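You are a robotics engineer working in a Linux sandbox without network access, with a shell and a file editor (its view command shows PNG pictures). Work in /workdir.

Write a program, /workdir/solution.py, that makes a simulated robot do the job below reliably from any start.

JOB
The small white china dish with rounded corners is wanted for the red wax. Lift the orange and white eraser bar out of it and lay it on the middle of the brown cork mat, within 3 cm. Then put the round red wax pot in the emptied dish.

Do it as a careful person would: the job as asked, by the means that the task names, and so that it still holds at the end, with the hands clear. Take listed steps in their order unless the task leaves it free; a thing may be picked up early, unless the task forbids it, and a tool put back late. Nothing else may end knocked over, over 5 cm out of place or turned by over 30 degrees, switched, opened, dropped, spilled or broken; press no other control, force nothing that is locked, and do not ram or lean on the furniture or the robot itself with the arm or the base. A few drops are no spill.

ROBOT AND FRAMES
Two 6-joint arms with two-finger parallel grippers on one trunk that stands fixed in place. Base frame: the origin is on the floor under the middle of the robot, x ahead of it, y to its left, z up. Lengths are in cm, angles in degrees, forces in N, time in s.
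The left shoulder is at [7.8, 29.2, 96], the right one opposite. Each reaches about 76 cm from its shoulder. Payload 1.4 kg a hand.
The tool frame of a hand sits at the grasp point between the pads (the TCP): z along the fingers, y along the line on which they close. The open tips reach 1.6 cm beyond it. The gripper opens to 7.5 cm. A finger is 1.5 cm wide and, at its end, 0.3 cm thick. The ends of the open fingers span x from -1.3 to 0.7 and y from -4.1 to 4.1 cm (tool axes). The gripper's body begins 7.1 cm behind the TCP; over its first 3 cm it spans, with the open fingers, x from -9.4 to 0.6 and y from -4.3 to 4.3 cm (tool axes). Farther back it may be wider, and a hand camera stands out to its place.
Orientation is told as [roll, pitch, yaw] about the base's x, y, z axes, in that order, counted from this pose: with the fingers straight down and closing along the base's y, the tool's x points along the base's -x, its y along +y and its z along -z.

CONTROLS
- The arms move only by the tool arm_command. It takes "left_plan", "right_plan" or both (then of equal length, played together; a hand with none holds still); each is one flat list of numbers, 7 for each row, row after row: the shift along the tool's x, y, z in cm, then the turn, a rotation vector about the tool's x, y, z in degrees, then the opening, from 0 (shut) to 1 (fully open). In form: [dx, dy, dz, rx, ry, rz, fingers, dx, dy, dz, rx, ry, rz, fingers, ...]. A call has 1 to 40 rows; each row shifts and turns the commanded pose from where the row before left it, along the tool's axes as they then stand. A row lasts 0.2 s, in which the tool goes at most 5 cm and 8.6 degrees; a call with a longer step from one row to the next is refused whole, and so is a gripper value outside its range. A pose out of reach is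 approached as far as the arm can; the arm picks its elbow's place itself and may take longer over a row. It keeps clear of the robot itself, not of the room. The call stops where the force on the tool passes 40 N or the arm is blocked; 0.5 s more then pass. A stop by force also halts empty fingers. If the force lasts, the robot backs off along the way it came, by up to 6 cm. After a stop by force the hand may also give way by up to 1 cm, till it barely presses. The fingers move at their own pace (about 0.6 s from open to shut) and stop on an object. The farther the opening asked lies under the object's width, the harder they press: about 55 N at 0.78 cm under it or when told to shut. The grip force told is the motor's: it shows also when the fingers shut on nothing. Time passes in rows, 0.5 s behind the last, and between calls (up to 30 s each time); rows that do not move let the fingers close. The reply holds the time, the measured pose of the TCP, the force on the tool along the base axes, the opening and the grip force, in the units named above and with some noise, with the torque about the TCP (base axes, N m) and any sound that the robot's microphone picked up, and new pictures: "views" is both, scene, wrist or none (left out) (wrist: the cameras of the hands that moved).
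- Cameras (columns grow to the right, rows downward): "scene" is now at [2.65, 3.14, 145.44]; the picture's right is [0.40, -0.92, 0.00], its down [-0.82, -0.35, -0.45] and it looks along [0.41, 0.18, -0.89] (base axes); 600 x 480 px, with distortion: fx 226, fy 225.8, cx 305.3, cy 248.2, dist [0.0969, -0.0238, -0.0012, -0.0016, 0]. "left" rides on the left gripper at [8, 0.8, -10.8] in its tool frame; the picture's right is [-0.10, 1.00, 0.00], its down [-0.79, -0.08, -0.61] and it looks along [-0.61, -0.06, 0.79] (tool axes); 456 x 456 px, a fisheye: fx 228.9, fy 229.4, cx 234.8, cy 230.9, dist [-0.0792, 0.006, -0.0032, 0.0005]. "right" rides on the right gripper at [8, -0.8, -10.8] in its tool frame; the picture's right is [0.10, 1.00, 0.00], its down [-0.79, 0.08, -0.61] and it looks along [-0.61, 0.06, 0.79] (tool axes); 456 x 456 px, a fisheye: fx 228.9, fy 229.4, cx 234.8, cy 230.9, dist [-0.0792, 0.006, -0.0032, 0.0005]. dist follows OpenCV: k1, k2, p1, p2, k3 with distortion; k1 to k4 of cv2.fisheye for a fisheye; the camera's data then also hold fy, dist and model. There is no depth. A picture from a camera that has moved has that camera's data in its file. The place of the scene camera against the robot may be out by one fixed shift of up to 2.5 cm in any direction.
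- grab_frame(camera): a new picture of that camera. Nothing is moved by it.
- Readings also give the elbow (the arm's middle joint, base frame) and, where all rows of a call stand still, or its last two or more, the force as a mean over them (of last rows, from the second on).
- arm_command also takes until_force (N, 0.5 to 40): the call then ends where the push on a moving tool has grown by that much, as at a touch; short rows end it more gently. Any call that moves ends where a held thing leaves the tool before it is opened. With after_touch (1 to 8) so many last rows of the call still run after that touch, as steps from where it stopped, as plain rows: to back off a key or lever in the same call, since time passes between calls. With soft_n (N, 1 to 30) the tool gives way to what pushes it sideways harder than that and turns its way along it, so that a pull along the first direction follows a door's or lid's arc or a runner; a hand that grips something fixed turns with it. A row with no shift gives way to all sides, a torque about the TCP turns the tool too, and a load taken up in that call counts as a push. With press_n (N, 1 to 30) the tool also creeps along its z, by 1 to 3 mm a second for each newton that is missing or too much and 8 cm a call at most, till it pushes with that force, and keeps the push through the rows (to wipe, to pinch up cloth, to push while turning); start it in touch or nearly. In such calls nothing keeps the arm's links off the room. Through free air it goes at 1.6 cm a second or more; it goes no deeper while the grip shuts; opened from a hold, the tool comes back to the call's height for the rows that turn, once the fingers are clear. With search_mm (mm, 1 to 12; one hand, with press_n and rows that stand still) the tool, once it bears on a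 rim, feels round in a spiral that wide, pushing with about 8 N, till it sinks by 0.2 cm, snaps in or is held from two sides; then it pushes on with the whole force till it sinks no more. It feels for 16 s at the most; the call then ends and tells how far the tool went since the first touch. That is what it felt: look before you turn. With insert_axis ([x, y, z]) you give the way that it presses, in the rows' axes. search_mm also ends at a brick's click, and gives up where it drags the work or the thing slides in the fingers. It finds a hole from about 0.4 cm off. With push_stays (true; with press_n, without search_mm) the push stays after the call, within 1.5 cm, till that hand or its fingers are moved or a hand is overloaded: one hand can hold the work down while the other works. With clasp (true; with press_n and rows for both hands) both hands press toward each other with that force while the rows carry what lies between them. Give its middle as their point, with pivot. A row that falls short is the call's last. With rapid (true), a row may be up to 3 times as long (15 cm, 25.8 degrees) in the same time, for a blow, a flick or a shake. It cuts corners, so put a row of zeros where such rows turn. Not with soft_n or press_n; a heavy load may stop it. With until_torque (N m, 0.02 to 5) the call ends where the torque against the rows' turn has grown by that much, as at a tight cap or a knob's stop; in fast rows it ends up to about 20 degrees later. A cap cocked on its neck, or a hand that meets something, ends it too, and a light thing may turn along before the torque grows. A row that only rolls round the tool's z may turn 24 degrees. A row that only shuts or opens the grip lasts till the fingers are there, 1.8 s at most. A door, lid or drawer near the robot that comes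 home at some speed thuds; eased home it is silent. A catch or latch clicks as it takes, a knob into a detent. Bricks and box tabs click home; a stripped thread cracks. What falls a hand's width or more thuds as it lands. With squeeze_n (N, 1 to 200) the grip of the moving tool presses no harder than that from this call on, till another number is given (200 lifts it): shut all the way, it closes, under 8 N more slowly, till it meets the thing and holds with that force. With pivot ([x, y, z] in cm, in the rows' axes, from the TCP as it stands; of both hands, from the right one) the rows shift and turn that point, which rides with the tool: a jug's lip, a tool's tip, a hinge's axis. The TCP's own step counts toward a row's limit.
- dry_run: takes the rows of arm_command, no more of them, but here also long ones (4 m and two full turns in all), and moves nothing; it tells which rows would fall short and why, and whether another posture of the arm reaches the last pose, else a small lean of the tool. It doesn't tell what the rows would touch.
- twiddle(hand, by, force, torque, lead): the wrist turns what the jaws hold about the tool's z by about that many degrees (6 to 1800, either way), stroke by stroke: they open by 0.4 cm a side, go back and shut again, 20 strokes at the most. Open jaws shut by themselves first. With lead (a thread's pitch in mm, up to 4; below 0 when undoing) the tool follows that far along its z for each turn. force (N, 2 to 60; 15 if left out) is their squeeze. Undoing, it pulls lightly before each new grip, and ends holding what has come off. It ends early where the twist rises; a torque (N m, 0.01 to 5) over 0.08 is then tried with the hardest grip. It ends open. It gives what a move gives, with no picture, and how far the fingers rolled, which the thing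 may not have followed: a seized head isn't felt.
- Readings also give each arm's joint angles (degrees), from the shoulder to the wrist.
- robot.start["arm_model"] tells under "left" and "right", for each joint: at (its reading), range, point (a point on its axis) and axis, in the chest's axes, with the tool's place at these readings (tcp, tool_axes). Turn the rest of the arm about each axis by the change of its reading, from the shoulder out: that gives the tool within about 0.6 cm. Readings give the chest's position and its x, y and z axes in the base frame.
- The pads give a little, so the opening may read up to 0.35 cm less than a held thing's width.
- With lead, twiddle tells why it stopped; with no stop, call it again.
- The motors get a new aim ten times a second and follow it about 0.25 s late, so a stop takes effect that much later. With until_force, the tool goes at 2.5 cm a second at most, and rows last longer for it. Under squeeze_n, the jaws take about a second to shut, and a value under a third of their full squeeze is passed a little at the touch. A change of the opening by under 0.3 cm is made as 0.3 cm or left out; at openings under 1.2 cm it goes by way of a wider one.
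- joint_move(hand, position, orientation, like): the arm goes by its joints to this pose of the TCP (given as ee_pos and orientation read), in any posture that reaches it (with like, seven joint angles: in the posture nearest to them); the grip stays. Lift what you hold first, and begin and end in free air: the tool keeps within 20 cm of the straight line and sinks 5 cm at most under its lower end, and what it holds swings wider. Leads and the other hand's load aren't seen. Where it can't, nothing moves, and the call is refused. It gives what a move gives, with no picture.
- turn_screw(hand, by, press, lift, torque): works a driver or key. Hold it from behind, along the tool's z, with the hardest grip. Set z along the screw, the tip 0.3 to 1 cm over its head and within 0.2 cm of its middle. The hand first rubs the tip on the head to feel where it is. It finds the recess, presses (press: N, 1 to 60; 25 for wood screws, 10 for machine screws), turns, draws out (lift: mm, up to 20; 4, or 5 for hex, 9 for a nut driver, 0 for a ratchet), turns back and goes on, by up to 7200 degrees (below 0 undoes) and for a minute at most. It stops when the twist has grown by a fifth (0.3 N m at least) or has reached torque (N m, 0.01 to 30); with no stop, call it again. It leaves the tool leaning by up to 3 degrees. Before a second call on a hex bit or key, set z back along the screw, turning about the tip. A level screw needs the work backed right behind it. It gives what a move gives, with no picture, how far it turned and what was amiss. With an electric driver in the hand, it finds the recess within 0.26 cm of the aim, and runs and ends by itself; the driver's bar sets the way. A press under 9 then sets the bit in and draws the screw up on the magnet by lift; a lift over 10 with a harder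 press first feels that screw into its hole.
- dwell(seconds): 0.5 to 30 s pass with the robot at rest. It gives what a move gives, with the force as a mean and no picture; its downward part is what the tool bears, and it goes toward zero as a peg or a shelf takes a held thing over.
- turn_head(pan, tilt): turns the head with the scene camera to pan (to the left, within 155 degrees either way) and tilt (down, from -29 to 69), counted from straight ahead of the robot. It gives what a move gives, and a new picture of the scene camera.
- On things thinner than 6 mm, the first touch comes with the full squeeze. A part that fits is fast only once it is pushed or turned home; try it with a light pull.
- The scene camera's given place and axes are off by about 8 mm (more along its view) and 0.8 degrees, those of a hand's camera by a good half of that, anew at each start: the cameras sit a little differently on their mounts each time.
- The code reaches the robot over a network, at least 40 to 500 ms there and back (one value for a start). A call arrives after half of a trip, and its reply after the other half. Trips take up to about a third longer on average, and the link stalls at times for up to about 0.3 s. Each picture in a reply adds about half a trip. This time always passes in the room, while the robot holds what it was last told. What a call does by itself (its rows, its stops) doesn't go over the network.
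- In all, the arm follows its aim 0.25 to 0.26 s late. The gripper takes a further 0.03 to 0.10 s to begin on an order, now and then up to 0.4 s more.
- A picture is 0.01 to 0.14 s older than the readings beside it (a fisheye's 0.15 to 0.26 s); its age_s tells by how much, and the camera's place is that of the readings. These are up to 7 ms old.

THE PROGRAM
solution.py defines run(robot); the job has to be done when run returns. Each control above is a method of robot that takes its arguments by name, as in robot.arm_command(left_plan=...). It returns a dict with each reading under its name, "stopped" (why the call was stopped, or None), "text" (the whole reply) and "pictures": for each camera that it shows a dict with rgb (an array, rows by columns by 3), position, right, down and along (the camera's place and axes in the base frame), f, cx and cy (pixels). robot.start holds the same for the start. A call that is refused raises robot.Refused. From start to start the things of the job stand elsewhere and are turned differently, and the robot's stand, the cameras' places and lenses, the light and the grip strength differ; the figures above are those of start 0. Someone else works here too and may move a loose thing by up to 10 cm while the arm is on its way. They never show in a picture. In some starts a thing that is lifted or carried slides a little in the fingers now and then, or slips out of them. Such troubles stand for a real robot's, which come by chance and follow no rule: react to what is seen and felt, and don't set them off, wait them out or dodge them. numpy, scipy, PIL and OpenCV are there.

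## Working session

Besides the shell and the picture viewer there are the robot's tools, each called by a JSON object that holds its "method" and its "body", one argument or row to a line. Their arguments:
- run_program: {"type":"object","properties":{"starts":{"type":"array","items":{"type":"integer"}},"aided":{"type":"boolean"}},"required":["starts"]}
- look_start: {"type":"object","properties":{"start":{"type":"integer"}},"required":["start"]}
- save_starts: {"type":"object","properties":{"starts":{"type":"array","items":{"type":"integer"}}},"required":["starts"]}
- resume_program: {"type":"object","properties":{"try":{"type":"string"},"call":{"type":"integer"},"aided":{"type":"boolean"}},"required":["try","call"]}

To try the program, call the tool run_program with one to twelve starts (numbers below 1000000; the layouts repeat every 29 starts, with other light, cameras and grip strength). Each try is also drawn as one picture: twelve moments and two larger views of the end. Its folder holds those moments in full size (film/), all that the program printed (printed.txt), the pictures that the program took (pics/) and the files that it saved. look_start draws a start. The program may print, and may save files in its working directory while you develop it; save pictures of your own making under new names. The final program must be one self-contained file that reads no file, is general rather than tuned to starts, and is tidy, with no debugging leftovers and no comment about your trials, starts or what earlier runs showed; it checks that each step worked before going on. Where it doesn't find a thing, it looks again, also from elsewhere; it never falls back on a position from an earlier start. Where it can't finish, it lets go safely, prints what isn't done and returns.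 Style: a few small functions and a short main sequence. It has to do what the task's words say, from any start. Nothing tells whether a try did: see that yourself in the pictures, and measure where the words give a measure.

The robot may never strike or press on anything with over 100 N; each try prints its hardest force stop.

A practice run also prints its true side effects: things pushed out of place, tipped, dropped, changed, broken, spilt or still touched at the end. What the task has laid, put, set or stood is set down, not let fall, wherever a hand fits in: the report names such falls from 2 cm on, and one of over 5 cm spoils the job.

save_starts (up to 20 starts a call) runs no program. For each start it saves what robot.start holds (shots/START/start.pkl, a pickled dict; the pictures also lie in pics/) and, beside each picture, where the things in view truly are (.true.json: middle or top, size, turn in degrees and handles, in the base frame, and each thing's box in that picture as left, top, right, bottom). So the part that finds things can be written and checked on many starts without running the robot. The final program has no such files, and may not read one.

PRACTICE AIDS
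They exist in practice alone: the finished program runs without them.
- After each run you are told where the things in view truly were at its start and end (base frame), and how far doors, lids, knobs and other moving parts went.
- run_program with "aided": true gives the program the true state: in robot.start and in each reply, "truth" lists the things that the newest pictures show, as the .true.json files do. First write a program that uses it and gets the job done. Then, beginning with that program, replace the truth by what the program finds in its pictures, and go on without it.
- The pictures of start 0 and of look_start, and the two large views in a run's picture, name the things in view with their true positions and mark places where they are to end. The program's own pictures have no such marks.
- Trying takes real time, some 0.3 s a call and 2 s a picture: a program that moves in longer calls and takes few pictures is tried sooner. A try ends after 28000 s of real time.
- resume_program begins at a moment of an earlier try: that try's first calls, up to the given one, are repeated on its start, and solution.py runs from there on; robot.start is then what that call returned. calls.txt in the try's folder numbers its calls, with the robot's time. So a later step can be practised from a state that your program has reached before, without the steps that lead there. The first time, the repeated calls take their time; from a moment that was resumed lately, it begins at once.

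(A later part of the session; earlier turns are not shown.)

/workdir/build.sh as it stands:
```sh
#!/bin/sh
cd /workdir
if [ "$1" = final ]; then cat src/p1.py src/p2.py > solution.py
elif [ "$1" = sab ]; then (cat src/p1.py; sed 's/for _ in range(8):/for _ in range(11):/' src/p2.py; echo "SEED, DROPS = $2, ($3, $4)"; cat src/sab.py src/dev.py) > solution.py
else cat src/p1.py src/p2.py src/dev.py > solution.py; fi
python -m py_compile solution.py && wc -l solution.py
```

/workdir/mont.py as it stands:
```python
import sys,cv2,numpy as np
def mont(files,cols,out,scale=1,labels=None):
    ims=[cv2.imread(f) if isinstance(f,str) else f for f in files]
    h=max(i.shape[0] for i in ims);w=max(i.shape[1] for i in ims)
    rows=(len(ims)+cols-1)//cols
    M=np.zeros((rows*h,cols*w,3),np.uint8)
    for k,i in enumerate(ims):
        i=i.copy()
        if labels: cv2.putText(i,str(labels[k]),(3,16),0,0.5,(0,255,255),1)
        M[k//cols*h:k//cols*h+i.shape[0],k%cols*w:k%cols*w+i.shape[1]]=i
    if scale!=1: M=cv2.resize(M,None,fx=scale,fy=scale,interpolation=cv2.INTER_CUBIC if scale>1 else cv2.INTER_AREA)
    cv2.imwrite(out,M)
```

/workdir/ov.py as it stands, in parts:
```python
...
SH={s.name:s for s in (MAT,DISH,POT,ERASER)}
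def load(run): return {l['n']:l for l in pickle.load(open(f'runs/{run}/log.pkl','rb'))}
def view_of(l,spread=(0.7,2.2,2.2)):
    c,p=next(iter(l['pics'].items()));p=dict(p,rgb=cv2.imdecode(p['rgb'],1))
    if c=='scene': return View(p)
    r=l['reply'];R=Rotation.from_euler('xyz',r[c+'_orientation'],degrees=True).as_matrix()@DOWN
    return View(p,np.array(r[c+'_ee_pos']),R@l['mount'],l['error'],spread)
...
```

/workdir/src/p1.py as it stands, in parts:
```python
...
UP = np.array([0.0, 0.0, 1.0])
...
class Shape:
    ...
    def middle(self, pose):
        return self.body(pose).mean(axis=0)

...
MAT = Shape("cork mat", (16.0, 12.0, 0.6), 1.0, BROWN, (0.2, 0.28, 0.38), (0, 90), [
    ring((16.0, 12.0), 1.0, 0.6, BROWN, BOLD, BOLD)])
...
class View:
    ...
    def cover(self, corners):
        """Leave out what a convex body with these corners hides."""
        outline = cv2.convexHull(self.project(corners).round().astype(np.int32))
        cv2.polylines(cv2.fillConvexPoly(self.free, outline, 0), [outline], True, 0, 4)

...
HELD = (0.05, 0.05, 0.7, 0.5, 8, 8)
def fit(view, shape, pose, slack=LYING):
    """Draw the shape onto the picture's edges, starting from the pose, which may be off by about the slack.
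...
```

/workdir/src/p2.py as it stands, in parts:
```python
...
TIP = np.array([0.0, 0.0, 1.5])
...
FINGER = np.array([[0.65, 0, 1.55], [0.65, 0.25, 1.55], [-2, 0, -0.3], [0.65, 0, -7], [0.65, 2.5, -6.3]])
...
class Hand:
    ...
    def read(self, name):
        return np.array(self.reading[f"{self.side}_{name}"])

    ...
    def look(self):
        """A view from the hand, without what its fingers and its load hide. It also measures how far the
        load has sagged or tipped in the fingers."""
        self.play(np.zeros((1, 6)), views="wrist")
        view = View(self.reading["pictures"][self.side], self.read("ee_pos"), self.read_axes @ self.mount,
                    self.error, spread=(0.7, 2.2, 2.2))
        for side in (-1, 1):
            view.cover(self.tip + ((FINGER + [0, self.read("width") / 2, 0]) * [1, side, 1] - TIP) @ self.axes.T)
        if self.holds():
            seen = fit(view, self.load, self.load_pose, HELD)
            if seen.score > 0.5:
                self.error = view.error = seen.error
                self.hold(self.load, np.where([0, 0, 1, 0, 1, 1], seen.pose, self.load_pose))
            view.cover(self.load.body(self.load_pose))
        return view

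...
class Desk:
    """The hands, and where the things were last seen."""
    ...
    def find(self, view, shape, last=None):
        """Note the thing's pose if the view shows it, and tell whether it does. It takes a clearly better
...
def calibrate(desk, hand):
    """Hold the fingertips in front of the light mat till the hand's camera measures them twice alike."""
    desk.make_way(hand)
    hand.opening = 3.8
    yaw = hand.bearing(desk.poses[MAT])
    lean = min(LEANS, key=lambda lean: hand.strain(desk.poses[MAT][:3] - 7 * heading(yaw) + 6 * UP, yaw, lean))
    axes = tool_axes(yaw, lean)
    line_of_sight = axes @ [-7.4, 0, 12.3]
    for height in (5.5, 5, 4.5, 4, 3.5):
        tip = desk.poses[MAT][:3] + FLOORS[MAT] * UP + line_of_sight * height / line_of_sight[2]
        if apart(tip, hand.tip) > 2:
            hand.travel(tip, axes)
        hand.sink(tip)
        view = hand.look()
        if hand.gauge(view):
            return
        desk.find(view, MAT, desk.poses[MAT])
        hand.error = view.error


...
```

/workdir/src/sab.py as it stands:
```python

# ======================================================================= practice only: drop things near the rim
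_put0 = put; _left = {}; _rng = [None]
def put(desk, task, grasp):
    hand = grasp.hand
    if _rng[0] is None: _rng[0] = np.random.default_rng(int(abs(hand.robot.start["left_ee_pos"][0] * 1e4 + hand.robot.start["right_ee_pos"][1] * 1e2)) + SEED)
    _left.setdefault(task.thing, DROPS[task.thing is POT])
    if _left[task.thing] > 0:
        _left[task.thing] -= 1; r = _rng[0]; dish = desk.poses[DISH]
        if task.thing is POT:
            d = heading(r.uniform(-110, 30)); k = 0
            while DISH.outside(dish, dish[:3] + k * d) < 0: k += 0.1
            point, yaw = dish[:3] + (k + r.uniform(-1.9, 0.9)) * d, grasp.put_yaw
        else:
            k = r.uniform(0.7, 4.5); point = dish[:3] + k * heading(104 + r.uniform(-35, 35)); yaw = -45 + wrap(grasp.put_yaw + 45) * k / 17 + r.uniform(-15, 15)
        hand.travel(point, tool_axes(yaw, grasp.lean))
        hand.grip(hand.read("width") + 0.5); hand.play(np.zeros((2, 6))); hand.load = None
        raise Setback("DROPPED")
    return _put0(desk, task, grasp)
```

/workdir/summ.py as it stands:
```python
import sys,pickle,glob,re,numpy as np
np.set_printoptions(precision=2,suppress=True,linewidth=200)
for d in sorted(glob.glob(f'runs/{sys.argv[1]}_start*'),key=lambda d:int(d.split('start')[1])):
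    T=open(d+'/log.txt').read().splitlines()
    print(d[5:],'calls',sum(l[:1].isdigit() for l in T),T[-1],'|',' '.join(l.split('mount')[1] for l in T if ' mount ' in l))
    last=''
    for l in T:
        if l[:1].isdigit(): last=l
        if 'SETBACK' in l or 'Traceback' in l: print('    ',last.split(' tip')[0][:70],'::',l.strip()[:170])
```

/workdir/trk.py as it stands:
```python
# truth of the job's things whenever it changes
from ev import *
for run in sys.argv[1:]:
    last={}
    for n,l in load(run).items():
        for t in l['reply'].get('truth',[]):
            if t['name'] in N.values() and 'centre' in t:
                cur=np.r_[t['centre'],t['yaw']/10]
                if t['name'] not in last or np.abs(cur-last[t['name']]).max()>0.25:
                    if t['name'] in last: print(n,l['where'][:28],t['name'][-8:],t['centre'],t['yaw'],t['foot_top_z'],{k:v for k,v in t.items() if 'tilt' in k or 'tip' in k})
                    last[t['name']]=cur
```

```bash
cd /workdir && python ov.py 011_start106:50,52,56 && python - <<'E'
import pickle,numpy as np
L={l['n']:l for l in pickle.load(open('runs/011_start106/log.pkl','rb'))}
for n in (45,46,47,48,49,50,52,56):
    l=L[n];t=[t for t in l['reply'].get('truth',[]) if t['name']=='eraser']
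    print(n,np.round(l['tip'],2),l['load'] and np.round(l['load'][1],2),t and (t[0]['centre'],t[0].get('tilt'),t[0]['foot_top_z']))
E
```

```text
45 [51.78 -8.3  76.79] None ([51.9, -8.9, 77.0], 0, [76.4, 77.6])
46 [51.77 -8.28 77.89] [ 51.78  -8.3   77.47 -45.42   0.12  -0.78] ([51.9, -8.9, 78.0], 1, [77.4, 78.6])
47 [51.4  -8.57 78.45] [ 51.4   -8.6   78.02 -45.47   0.43  -2.08] ([51.5, -9.2, 78.5], 2, [77.9, 79.2])
48 [51.87 -8.26 80.29] [ 51.88  -8.28  79.87 -45.42   0.33  -1.65] ([52.0, -8.8, 80.4], 2, [79.8, 81.1])
49 [47.69  8.44 81.67] [47.72  8.46 81.24 43.38 -1.79 -0.77] ([48.1, 7.9, 80.6], 4, [79.8, 81.5])
50 [47.68  8.43 81.62] [47.71  8.45 81.2  43.28 -1.69 -0.77] ([48.1, 7.9, 80.6], 4, [79.8, 81.4])
52 [47.22  8.7  81.24] [ 4.724e+01  8.720e+00  8.082e+01  4.508e+01 -1.800e-01  7.000e-02] ([47.6, 8.3, 80.5], 6, [79.6, 81.4])
56 [47.32  8.62 79.26] [47.34  8.64 78.84 45.03 -0.25  0.  ] ([47.6, 8.3, 78.6], 6, [77.7, 79.5])
```

View /workdir/v/o.png

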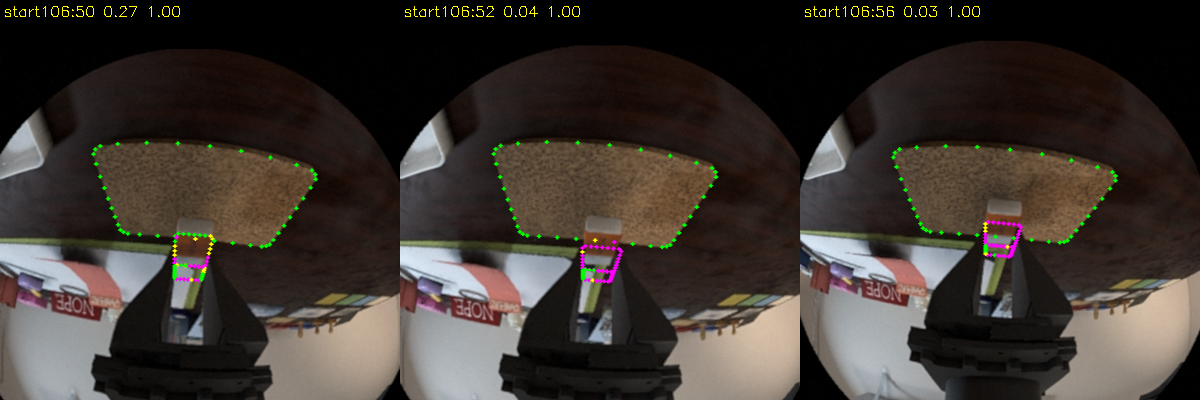

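```bash
cd /workdir && cat > held.py <<'E'
from ov import *
import glob,os
np.set_printoptions(precision=2,suppress=True,linewidth=200)
NM={'eraser':'eraser','wax pot':'sealed wax pot'}
def one(run):
    out=[]
    for n,l in load(run).items():
        if l.get('load') and l['pics'] and 'put' in l['where']:
            name,pose=l['load'];sh=SH[name];r=l['reply'];side=l['side']
            t=[t for t in r.get('truth',[]) if t['name']==NM[name]]
            if not t or not 0.45<r[side+'_width']/sh.size[1]<1.2: continue
            v=view_of(l)
            for s in (-1,1): v.cover(l['tip']+((FINGER+[0,r[side+'_width']/2,0])*[1,s,1]-TIP)@l['axes'].T)
            F=[fit(v,sh,pose-sag*np.eye(6)[2],HELD) for sag in (0,0.6,1.2)]
            out.append((run,n,name,[f.score for f in F],[sh.middle(f.pose)[2]-f.error[0]+l['error'][0]-t[0]['centre'][2] for f in F],sh.middle(pose)[2]-t[0]['centre'][2]))
    return out
if __name__=='__main__':
    from multiprocessing import Pool
    runs=[os.path.basename(d) for p in sys.argv[1:] for d in sorted(glob.glob(f'runs/{p}_start*'))]
    R=sum(Pool(4).map(one,runs),[])
    print(len(R))
    for run,n,name,sc,err,e0 in R:
        b=int(np.argmax(sc))
        if sc[b]>sc[0]+0.05 or sc[b]<0.5 or abs(err[b])>0.7: print(run,n,name,np.array(sc),np.array(err),'%.2f'%e0)
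E
python held.py 009 010 011
```

```text
183
009_start20 70 eraser [0.71 0.76 0.07] [-0.06 -0.07 -1.16] -0.08
009_start20 129 wax pot [0.44 0.31 0.18] [ 0.07 -0.56 -1.15] -0.02
009_start20 131 wax pot [0.45 0.39 0.18] [ 0.06 -0.69 -1.11] -0.02
009_start20 133 wax pot [0.45 0.32 0.13] [ 0.13 -0.55 -1.07] 0.06
009_start20 137 wax pot [0.45 0.37 0.14] [ 0.11 -0.64 -1.05] 0.04
009_start20 141 wax pot [0.46 0.39 0.18] [ 0.05 -0.74 -1.03] -0.02
009_start20 145 wax pot [0.49 0.43 0.2 ] [ 0.16 -0.61 -0.93] 0.08
009_start21 53 eraser [0.76 0.83 0.06] [-0.29 -0.29 -1.83] -0.27
009_start21 99 wax pot [0.63 0.7  0.1 ] [ 0.19  0.17 -1.09] 0.19
011_start106 50 eraser [0.27 0.72 0.71] [0.91 0.26 0.25] 1.20
011_start106 52 eraser [0.04 0.89 0.88] [ 1.14 -0.06 -0.07] 0.92
011_start106 56 eraser [0.03 0.85 0.85] [ 0.81 -0.1  -0.1 ] 0.84
```

```bash
cd /workdir && cp src/p1.py src/p1_v4.py && cp src/p2.py src/p2_v4.py && python - <<'E'
s=open('src/p2.py').read()
a="""            seen = fit(view, self.load, self.load_pose, HELD)
"""
b="""            guesses = [self.load_pose - np.r_[sag * UP, 0, 0, 0] for sag in (0, 0.6, 1.2)]
            seen = max((fit(view, self.load, pose, HELD) for pose in guesses), key=lambda one: one.score)
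"""
assert a in s; s=s.replace(a,b)
a="""        desk.find(view, MAT, desk.poses[MAT])
        hand.error = view.error
"""
b=a+"""    print(f"The {hand.side} hand's camera is gauged only roughly.")
"""
assert a in s; s=s.replace(a,b)
open('src/p2.py','w').write(s)
E
cat > src/blind.py <<'E'

# ======================================================================= practice only: no head views in the first survey
_views0 = Desk.views; _seen = [0]
def _views(self):
    _seen[0] += 1
    for view in _views0(self):
        if view.fisheye or _seen[0] > 1:
            yield view
Desk.views = _views
E
cat src/p1.py src/p2.py src/blind.py src/dev.py > solution.py && python -m py_compile solution.py && echo ok; python summ.py 009 | grep -A6 start24 | cut -c1-170; python trk.py 009_start24 | cut -c1-110 | grep -B3 -A1 -E "76\.9\]|77\.0\]" | head -40
```

```text
ok
009_start24 calls 187 cpu 8.6 |  [0.16 -0.15 0.25]  [-0.28 -0.12 0.05]
     46 t60.6 r put>travel>rise :: SETBACK the right hand was stopped: stopped in row 2 (right hand): the held thing left the tool; the commanded pose is now the measured
     111 t128.9 r put>travel :: SETBACK the right hand was stopped: stopped in row 1 (right hand): the held thing left the tool; the commanded pose is now the measured on
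     139 t157.6 r put>travel :: SETBACK the right hand was stopped: stopped in row 8 (right hand): the held thing left the tool; the commanded pose is now the measured on
45 put>travel>rise eraser [44.7, -8.9, 77.6] -45.0 [77.0, 78.2] {'tilt': 1}
46 put>travel>rise eraser [44.8, -8.9, 77.0] -61.0 [76.4, 77.6] {'tilt': 0}
71 put>travel>rise eraser [44.7, -9.0, 77.6] -62.0 [77.0, 78.2] {'tilt': 0}
--
82 put>steer>sink eraser [40.7, 8.3, 78.3] 46.0 [77.8, 78.9] {'tilt': 0}
83 put>steer>sink eraser [40.6, 8.2, 77.6] 46.0 [77.0, 78.2] {'tilt': 0}
84 put>steer>sink eraser [40.6, 8.2, 77.2] 46.0 [76.6, 77.8] {'tilt': 0}
107 pick>grip  wax pot [57.6, -12.6, 76.9] -167.0 [76.0, 77.8] {'tilt': 0}
109 put>travel>rise  wax pot [57.3, -12.8, 78.0] -168.0 [77.0, 79.0] {'tilt': 3}
110 put>travel>rise  wax pot [57.7, -12.6, 79.1] -168.0 [78.0, 80.1] {'tilt': 4}
111 put>travel  wax pot [57.8, -12.5, 76.9] -162.0 [76.0, 77.7] {'tilt': 0}
136 put>travel>rise  wax pot [58.0, -12.4, 77.9] -162.0 [77.0, 78.8] {'tilt': 1}
137 put>travel>rise  wax pot [57.2, -12.7, 78.7] -162.0 [77.7, 79.7] {'tilt': 2}
138 put>travel>rise  wax pot [58.1, -12.4, 80.7] -162.0 [79.8, 81.6] {'tilt': 1}
139 put>travel  wax pot [51.5, -11.8, 76.9] -148.0 [76.0, 77.7] {'tilt': 0}
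163 put>travel>rise  wax pot [51.6, -11.6, 78.0] -148.0 [77.1, 78.9] {'tilt': 1}
```

{"method": "run_program", "body": {
  "starts": [100,105,109],
  "aided": true
}}

```text
start 100: the program ran to its end; ended at 183 s after 131 calls; force stops 0; side effects: none; picture: runs/012_start100/film.png
truly, at the start (base frame, cm): eraser middle [48.4, -5.3, 77.0], turned -45.0 degrees; cork piercing mat top [44.2, 11.7, 76.6], turned -47.0 degrees; sealed wax pot middle [59.6, -22.6, 76.9], turned -86.0 degrees; paint palette top [48.4, -5.3, 76.4], turned -45.0 degrees; cork piercing mat middle [44.2, 11.7, 76.3], turned -45.0 degrees; china paint palette middle [48.4, -5.3, 77.0], turned -45.0 degrees
truly, at the end (base frame, cm): eraser middle [44.1, 11.7, 77.2], turned -45.0 degrees; cork piercing mat top [44.2, 11.7, 76.6], turned -47.0 degrees; sealed wax pot middle [48.3, -5.2, 77.3], turned -38.0 degrees; paint palette top [48.4, -5.3, 76.4], turned -45.0 degrees; gift card blank middle [39.0, 53.5, 76.0], turned -41.0 degrees; gift card blank middle [33.9, 58.1, 76.0], turned -44.0 degrees; gift card blank middle [29.3, 63.1, 76.0], turned -48.0 degrees; gift card blank middle [24.3, 67.7, 76.0], turned -43.0 degrees; wet wipe pack middle [58.0, 47.8, 77.0]; ink mixing tile middle [46.3, 64.0, 76.3], turned -43.0 degrees; cork piercing mat middle [44.2, 11.7, 76.3], turned -45.0 degrees; spray bottle cap middle [65.6, 41.2, 86.6], turned 105.0 degrees; small spray bottle middle [65.6, 41.2, 81.0], turned 105.0 degrees; greeting card front middle [35.6, 75.3, 78.1], turned to 32.0 degrees (shut 0.0, open 180.0); folded greeting card middle [36.1, 75.0, 76.0], turned -42.0 degrees; china paint palette middle [48.4, -5.3, 77.0], turned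 -45.0 degrees
truly, parts that move: greeting card front turns from 0 (shut) to 180 (open) degrees: 32 at the start, 32 to 32 on the way, 32 at the end; spray button slides from 0 (shut) to 6 (open) mm: -0 at the start, -0 to -0 on the way, -0 at the end; box front flap turns from 90 (shut) to 0 (open) degrees: 12 at the start, 12 to 12 on the way, 12 at the end; box bottom flap turns from 90 (shut) to 0 (open) degrees: 6.7 at the start, 6.7 to 6.7 on the way, 6.7 at the end; box top flap turns from 90 (shut) to 0 (open) degrees: 22 at the start, 22 to 22 on the way, 22 at the end; flowered closing flap turns from 90 (shut) to 0 (open) degrees: 57 at the start, 57 to 57 on the way, 57 at the end
Trying again: the wax pot has moved.

start 105: the program ran to its end; ended at 147 s after 114 calls; force stops 0; side effects: none; picture: runs/012_start105/film.png
truly, at the start (base frame, cm): eraser middle [52.0, -1.8, 77.0], turned -45.0 degrees; cork piercing mat top [47.7, 15.2, 76.6], turned -47.0 degrees; sealed wax pot middle [60.0, -5.1, 76.9], turned -167.0 degrees; paint palette top [52.0, -1.8, 76.4], turned -45.0 degrees; china paint palette middle [52.0, -1.8, 77.0], turned -45.0 degrees; cork piercing mat middle [47.7, 15.2, 76.3], turned -45.0 degrees; box front flap middle [68.4, 11.1, 78.4], turned to 12.0 degrees (shut 90.0, open 0.0)
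truly, at the end (base frame, cm): eraser middle [47.8, 15.3, 77.2], turned -45.0 degrees; cork piercing mat top [47.7, 15.2, 76.6], turned -47.0 degrees; sealed wax pot middle [51.7, -1.7, 77.3], turned -141.0 degrees; paint palette top [51.9, -1.7, 76.4], turned -45.0 degrees; gift card blank middle [42.5, 57.1, 76.0], turned -41.0 degrees; gift card blank middle [37.4, 61.6, 76.0], turned -44.0 degrees; gift card blank middle [32.9, 66.7, 76.0], turned -48.0 degrees; cork piercing mat middle [47.7, 15.2, 76.3], turned -45.0 degrees; gift card blank middle [27.8, 71.2, 76.0], turned -43.0 degrees; wet wipe pack middle [61.5, 51.4, 77.0]; ink mixing tile middle [49.9, 67.5, 76.3], turned -43.0 degrees; spray bottle cap middle [69.1, 44.8, 86.6], turned 105.0 degrees; small spray bottle middle [69.1, 44.8, 81.0], turned 105.0 degrees
truly, parts that move: box front flap turns from 90 (shut) to 0 (open) degrees: 12 at the start, 12 to 12 on the way, 12 at the end; box bottom flap turns from 90 (shut) to 0 (open) degrees: 6.7 at the start, 6.7 to 6.7 on the way, 6.7 at the end; box top flap turns from 90 (shut) to 0 (open) degrees: 22 at the start, 22 to 22 on the way, 22 at the end; flowered closing flap turns from 90 (shut) to 0 (open) degrees: 57 at the start, 57 to 57 on the way, 57 at the end; spray button slides from 0 (shut) to 6 (open) mm: -0 at the start, -0 to -0 on the way, -0 at the end

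start 109: the program ran to its end; ended at 195 s after 124 calls; force stops 0; side effects: none; picture: runs/012_start109/film.png
truly, at the start (base frame, cm): eraser middle [41.4, -5.3, 77.0], turned -45.0 degrees; cork piercing mat top [37.1, 11.7, 76.6], turned -47.0 degrees; sealed wax pot middle [49.4, -10.5, 76.9], turned -115.0 degrees; paint palette top [41.4, -5.3, 76.4], turned -45.0 degrees; china paint palette middle [41.4, -5.3, 77.0], turned -45.0 degrees; cork piercing mat middle [37.1, 11.7, 76.3], turned -45.0 degrees; box front flap middle [57.8, 7.6, 78.4], turned to 12.0 degrees (shut 90.0, open 0.0); box bottom flap middle [62.3, 11.8, 76.7], turned to 6.7 degrees (shut 90.0, open 0.0); box cover middle [66.9, 16.1, 76.5], turned -47.0 degrees; spray bottle cap middle [58.5, 41.2, 86.6], turned 105.0 degrees; spray button middle [58.5, 41.2, 86.8], slid to -0.0 (shut 0.0, open 0.6); small spray bottle middle [58.5, 41.2, 81.0], turned 105.0 degrees; cutting mat middle [70.7, 14.1, 76.1], turned -45.0 degrees; wet wipe pack middle [50.9, 47.8, 77.0]
truly, at the end (base frame, cm): eraser middle [37.2, 11.6, 77.2], turned -45.0 degrees; cork piercing mat top [37.1, 11.7, 76.6], turned -47.0 degrees; sealed wax pot middle [41.2, -5.2, 77.3], turned -102.0 degrees; paint palette top [41.3, -5.2, 76.4], turned -45.0 degrees; gift card blank middle [31.9, 53.5, 76.0], turned -41.0 degrees; gift card blank middle [26.8, 58.1, 76.0], turned -44.0 degrees; wet wipe pack middle [50.9, 47.8, 77.0]; spray bottle cap middle [58.5, 41.2, 86.6], turned 105.0 degrees; spray button middle [58.5, 41.2, 86.8], slid to -0.0 (shut 0.0, open 0.6); gift card blank middle [22.3, 63.1, 76.0], turned -48.0 degrees; ink mixing tile middle [39.2, 64.0, 76.3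], turned -43.0 degrees; small spray bottle middle [58.5, 41.2, 81.0], turned 105.0 degrees; cork piercing mat middle [37.1, 11.7, 76.3], turned -45.0 degrees; word sticker middle [59.9, 49.5, 77.4], turned -64.0 degrees; word sticker middle [61.8, 45.6, 77.3], turned -64.0 degrees; word sticker middle [62.7, 50.1, 79.0], turned -64.0 degrees
truly, parts that move: box front flap turns from 90 (shut) to 0 (open) degrees: 12 at the start, 12 to 12 on the way, 12 at the end; box bottom flap turns from 90 (shut) to 0 (open) degrees: 6.7 at the start, 6.7 to 6.7 on the way, 6.7 at the end; spray button slides from 0 (shut) to 6 (open) mm: -0 at the start, -0 to -0 on the way, -0 at the end; box top flap turns from 90 (shut) to 0 (open) degrees: 22 at the start, 22 to 22 on the way, 22 at the end; flowered closing flap turns from 90 (shut) to 0 (open) degrees: 57 at the start, 57 to 57 on the way, 57 at the end
Trying again: the wax pot has moved.
```

```bash
cd /workdir && for s in 100 105 109; do echo == $s; sed -n 1,32p runs/012_start$s/log.txt | grep -v turn_head | cut -c1-150 | head -22; done
```

```text
== 100
1 t2.2 r survey>_views>views>make_way>park tip [27.90 -38.94 96.73] miss [-0.10 0.06 0.23] yaw -0 lean 0 w 7.5 g 0.1 F [-1.8  2.1  0.7] 
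2 t5.0 l survey>_views>views>make_way>park tip [27.55 38.92 96.49] miss [-0.45 -0.08 -0.01] yaw 0 lean 1 w 7.5 g 0.1 F [-3.4 -2.9 -2.2] 
8 t16.0 r survey>_views>views tip [53.78 -30.03 89.99] miss [-0.22 -0.03 -0.01] yaw 0 lean 20 w 7.5 g 0.0 F [-9.3 -1.2 -3. ] 
9 t16.9 r survey>_views>views>look tip [53.79 -30.03 90.00]  yaw 0 lean 20 w 7.5 g 0.0 F [-6.  -1.5 -0.6] 
      find dish NO 0.19/0.19 [60.54 -37.82 76.01 152 0 0] [-0.31 1.04 0.34] n 16
      find cork mat NO 0.15/0.14 [62.85 -42.04 76.01 134 0 -0] [-0.34 0.98 1.37] n 4
      find eraser NO candidates
      find wax pot ok 0.93/0.00 [60.11 -22.75 76.00 14 0 -0] [-0.04 0.84 -0.19] n 3
10 t19.5 r survey>_views>views tip [49.77 -9.64 89.92] miss [0.27 0.08 -0.08] yaw 25 lean 21 w 7.5 g 0.1 F [-10.5  -6.2  -3. ] 
11 t20.4 r survey>_views>views>look tip [49.75 -9.69 89.90]  yaw 25 lean 21 w 7.5 g 0.0 F [-6.2 -2.4 -1.9] 
      find dish ok 1.00/0.23 [48.95 -5.32 76.01 135 0 0] [-0.43 0.95 -0.28] n 14
      find cork mat NO candidates
      find eraser ok 0.98/0.64 [49.00 -5.31 76.39 314 0 -0] [-0.41 0.85 -0.49] n 7
12 t23.0 r survey>_views>views tip [37.18 6.82 90.06] miss [0.32 0.05 0.06] yaw 50 lean 20 w 7.5 g 0.1 F [-4.6 -5.2 -2.5] 
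13 t23.9 r survey>_views>views>look tip [37.12 6.87 90.08]  yaw 50 lean 20 w 7.5 g 0.0 F [-2.3 -3.2 -0.2] 
      find cork mat ok 1.00/0.60 [44.53 11.55 76.01 134 0 0] [-0.71 0.33 0.58] n 4
14 t25.4 r calibrate>travel tip [39.82 6.78 84.62] miss [-0.40 -0.12 0.12] yaw 47 lean 17 w 3.8 g 0.0 F [-4.  -4.6  0.6] 
15 t26.5 r calibrate>sink tip [40.25 7.10 83.59] miss [0.06 0.23 0.23] yaw 47 lean 18 w 3.8 g 0.0 F [-2.2 -2.4  1.3] 
16 t27.6 r calibrate>sink tip [40.37 7.01 82.88] miss [0.15 0.11 0.09] yaw 47 lean 18 w 3.8 g 0.1 F [0.1 0.1 1.8] 
17 t28.5 r calibrate>sink tip [40.26 6.85 82.03] miss [0.04 -0.05 -0.08] yaw 47 lean 18 w 3.8 g 0.1 F [0.7 2.  0.9] 
18 t29.4 r calibrate>look tip [40.26 6.85 82.02]  yaw 47 lean 18 w 3.8 g 0.0 F [-1.6  0.9  1.3] 
      gauge [0.30 0.30 0.40]
== 105
1 t2.8 r survey>_views>views>make_way>park tip [27.83 -39.03 96.45] miss [-0.17 -0.03 -0.05] yaw -0 lean 1 w 7.49 g 0.0 F [-4.3  2.7 -2.8] 
2 t5.0 l survey>_views>views>make_way>park tip [27.75 38.85 96.56] miss [-0.25 -0.15 0.06] yaw -0 lean 0 w 7.49 g 0.1 F [-3.7 -0.3 -0.1] 
8 t15.1 r survey>_views>views tip [53.82 -30.08 90.34] miss [-0.18 -0.08 0.34] yaw 0 lean 20 w 7.49 g 0.0 F [-12.2  -0.3  -3.3] 
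9 t15.9 r survey>_views>views>look tip [53.96 -30.03 90.35]  yaw 0 lean 20 w 7.49 g 0.1 F [-3.6 -0.7 -0.4] 
      find dish NO 0.26/0.21 [61.14 -35.54 76.00 159 0 0] [-0.17 0.90 0.00] n 10
      find cork mat NO candidates
      find eraser NO candidates
      find wax pot NO candidates
10 t18.1 r survey>_views>views tip [49.73 -9.52 90.13] miss [0.22 0.20 0.13] yaw 25 lean 21 w 7.49 g 0.0 F [-5.1 -2.7 -1. ] 
11 t18.9 r survey>_views>views>look tip [49.72 -9.47 90.13]  yaw 25 lean 21 w 7.49 g 0.1 F [-5.  -2.8 -0.6] 
      find dish ok 1.00/0.37 [51.67 -2.06 75.99 137 -0 0] [0.47 1.44 -1.17] n 10
      find cork mat NO candidates
      find eraser ok 1.00/0.64 [51.69 -2.09 76.40 316 0 -0] [0.47 1.31 -1.38] n 26
      find wax pot ok 1.00/0.29 [59.73 -5.07 76.00 31 -0 -0] [0.48 1.33 -1.25] n 6
12 t21.5 r survey>_views>views tip [36.90 6.59 89.79] miss [0.05 -0.18 -0.21] yaw 50 lean 20 w 7.49 g 0.1 F [-7.3 -8.2 -2.3] 
13 t22.3 r survey>_views>views>look tip [36.90 6.60 89.81]  yaw 50 lean 20 w 7.49 g 0.1 F [-3.4 -5.2 -1.2] 
      find cork mat ok 0.95/0.43 [47.36 14.85 75.99 137 0 0] [0.25 0.77 -0.40] n 12
14 t23.6 r calibrate>travel tip [41.24 8.85 84.82] miss [-0.37 0.24 0.32] yaw 48 lean 26 w 3.8 g 0.2 F [-7.7 -5.6  0.2] 
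15 t24.6 r calibrate>sink tip [41.85 8.65 83.63] miss [0.24 0.04 0.17] yaw 48 lean 26 w 3.8 g 0.2 F [1.  2.3 2.3] 
16 t25.6 r calibrate>sink tip [41.82 8.61 82.86] miss [0.21 0.00 0.03] yaw 48 lean 26 w 3.8 g 0.0 F [-1.6  0.9  3.3] 
17 t26.4 r calibrate>sink tip [41.59 8.55 82.01] miss [-0.02 -0.06 -0.09] yaw 48 lean 26 w 3.8 g 0.1 F [-0.7 -0.8  2. ] 
18 t27.2 r calibrate>look tip [41.59 8.54 82.01]  yaw 48 lean 26 w 3.8 g 0.1 F [0.2 0.3 1.7] 
== 109
1 t2.5 r survey>_views>views>make_way>park tip [28.01 -39.03 96.23] miss [0.01 -0.03 -0.27] yaw -0 lean 1 w 7.5 g 0.0 F [ 2.8 -0.9  0.7] 
2 t5.3 l survey>_views>views>make_way>park tip [27.92 39.12 96.47] miss [-0.08 0.12 -0.03] yaw 0 lean 1 w 7.5 g 0.1 F [-3.3 -2.4 -1.9] 
8 t18.0 r survey>_views>views tip [53.60 -29.84 90.73] miss [-0.40 0.16 0.73] yaw 1 lean 20 w 7.5 g 0.1 F [-9.4 -0.2 -2.6] 
9 t19.1 r survey>_views>views>look tip [53.61 -29.83 90.74]  yaw 1 lean 20 w 7.5 g 0.1 F [-5.9 -0.9 -1.2] 
      find dish NO 0.09/0.00 [42.66 -36.82 76.00 40 0 -0] [-0.21 0.41 -0.33] n 2
      find cork mat NO candidates
      find eraser NO 0.04/0.01 [53.71 -48.07 76.00 315 0 0] [0.00 -0.01 -0.04] n 4
      find wax pot NO 0.17/0.13 [46.10 -25.93 76.00 61 -0 0] [0.01 -0.43 -0.12] n 7
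10 t21.8 r survey>_views>views tip [50.04 -9.64 90.01] miss [0.54 0.07 0.01] yaw 25 lean 21 w 7.5 g 0.1 F [-4.9 -3.2 -1.3] 
11 t23.0 r survey>_views>views>look tip [50.04 -9.57 90.04]  yaw 25 lean 21 w 7.5 g 0.1 F [-4.4 -2.4 -1.1] 
      find dish ok 0.97/0.36 [41.08 -5.43 76.00 134 -0 0] [-0.03 -0.67 -1.95] n 4
      find cork mat NO candidates
      find eraser ok 1.00/0.66 [41.11 -5.46 76.41 313 0 -0] [0.01 -0.85 -2.19] n 7
      find wax pot ok 0.98/0.00 [49.07 -10.85 76.00 45 0 -0] [0.02 -0.74 -2.30] n 4
12 t25.8 r survey>_views>views tip [36.85 6.79 90.06] miss [-0.01 0.02 0.06] yaw 50 lean 20 w 7.5 g 0.0 F [1.9 0.5 0.7] 
13 t26.9 r survey>_views>views>look tip [36.87 6.77 90.04]  yaw 50 lean 20 w 7.5 g 0.1 F [-1.6 -2.6 -1.1] 
      find cork mat ok 1.00/0.47 [36.70 10.91 76.01 133 -0 0] [-0.27 -0.25 -1.81] n 2
14 t28.7 r calibrate>travel tip [33.98 6.97 84.59] miss [0.15 -0.10 0.09] yaw 53 lean 10 w 3.8 g 0.1 F [-1.3 -1.6  0.8] 
15 t30.0 r calibrate>sink tip [33.88 7.17 83.72] miss [0.05 0.09 0.37] yaw 53 lean 11 w 3.8 g 0.0 F [0.1 0.3 2.4] 
16 t31.3 r calibrate>sink tip [33.84 7.06 82.92] miss [0.01 -0.02 0.00] yaw 53 lean 11 w 3.8 g 0.1 F [-0.2 -1.3  1.3] 
17 t32.6 r calibrate>sink tip [33.76 7.09 82.01] miss [-0.07 0.01 -0.11] yaw 53 lean 11 w 3.8 g 0.0 F [-1.7 -2.3  1.8] 
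18 t33.8 r calibrate>look tip [33.76 7.08 82.01]  yaw 53 lean 11 w 3.8 g 0.1 F [ 0.  -1.1  1.3] 
```

View /workdir/runs/012_start109/film.png

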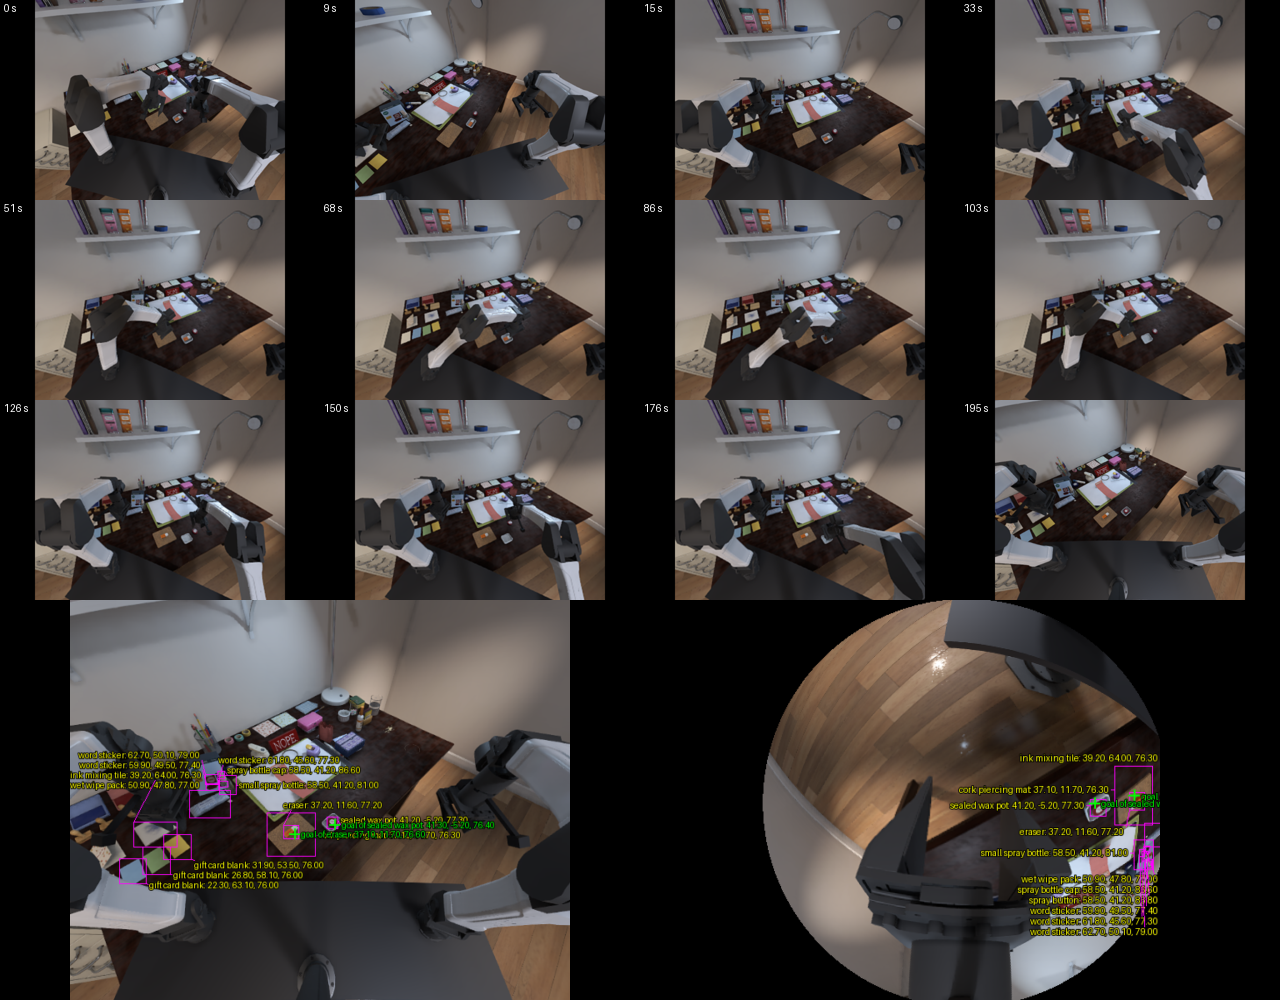

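```bash
cd /workdir && ./build.sh final && awk 'length>120{print FILENAME": "FNR": "length}' solution.py; python -m pyflakes solution.py 2>&1 | head; grep -nE "open\(|pickle|truth|imwrite|imread|start [0-9]|TODO|debug" solution.py; grep -n "#" solution.py; md5sum solution.py; cp solution.py src/final_v5.py
```

```text
774 solution.py
python3.13: No module named pyflakes
24:# ---------------------------------------------------------------- geometry
52:# ---------------------------------------------------------------- the things
125:# ---------------------------------------------------------------- seeing
292:# ---------------------------------------------------------------- the hands
472:# ---------------------------------------------------------------- the desk
565:# ---------------------------------------------------------------- the job
3f20a53325e1b6f0704ab3038fb8d485  solution.py
```

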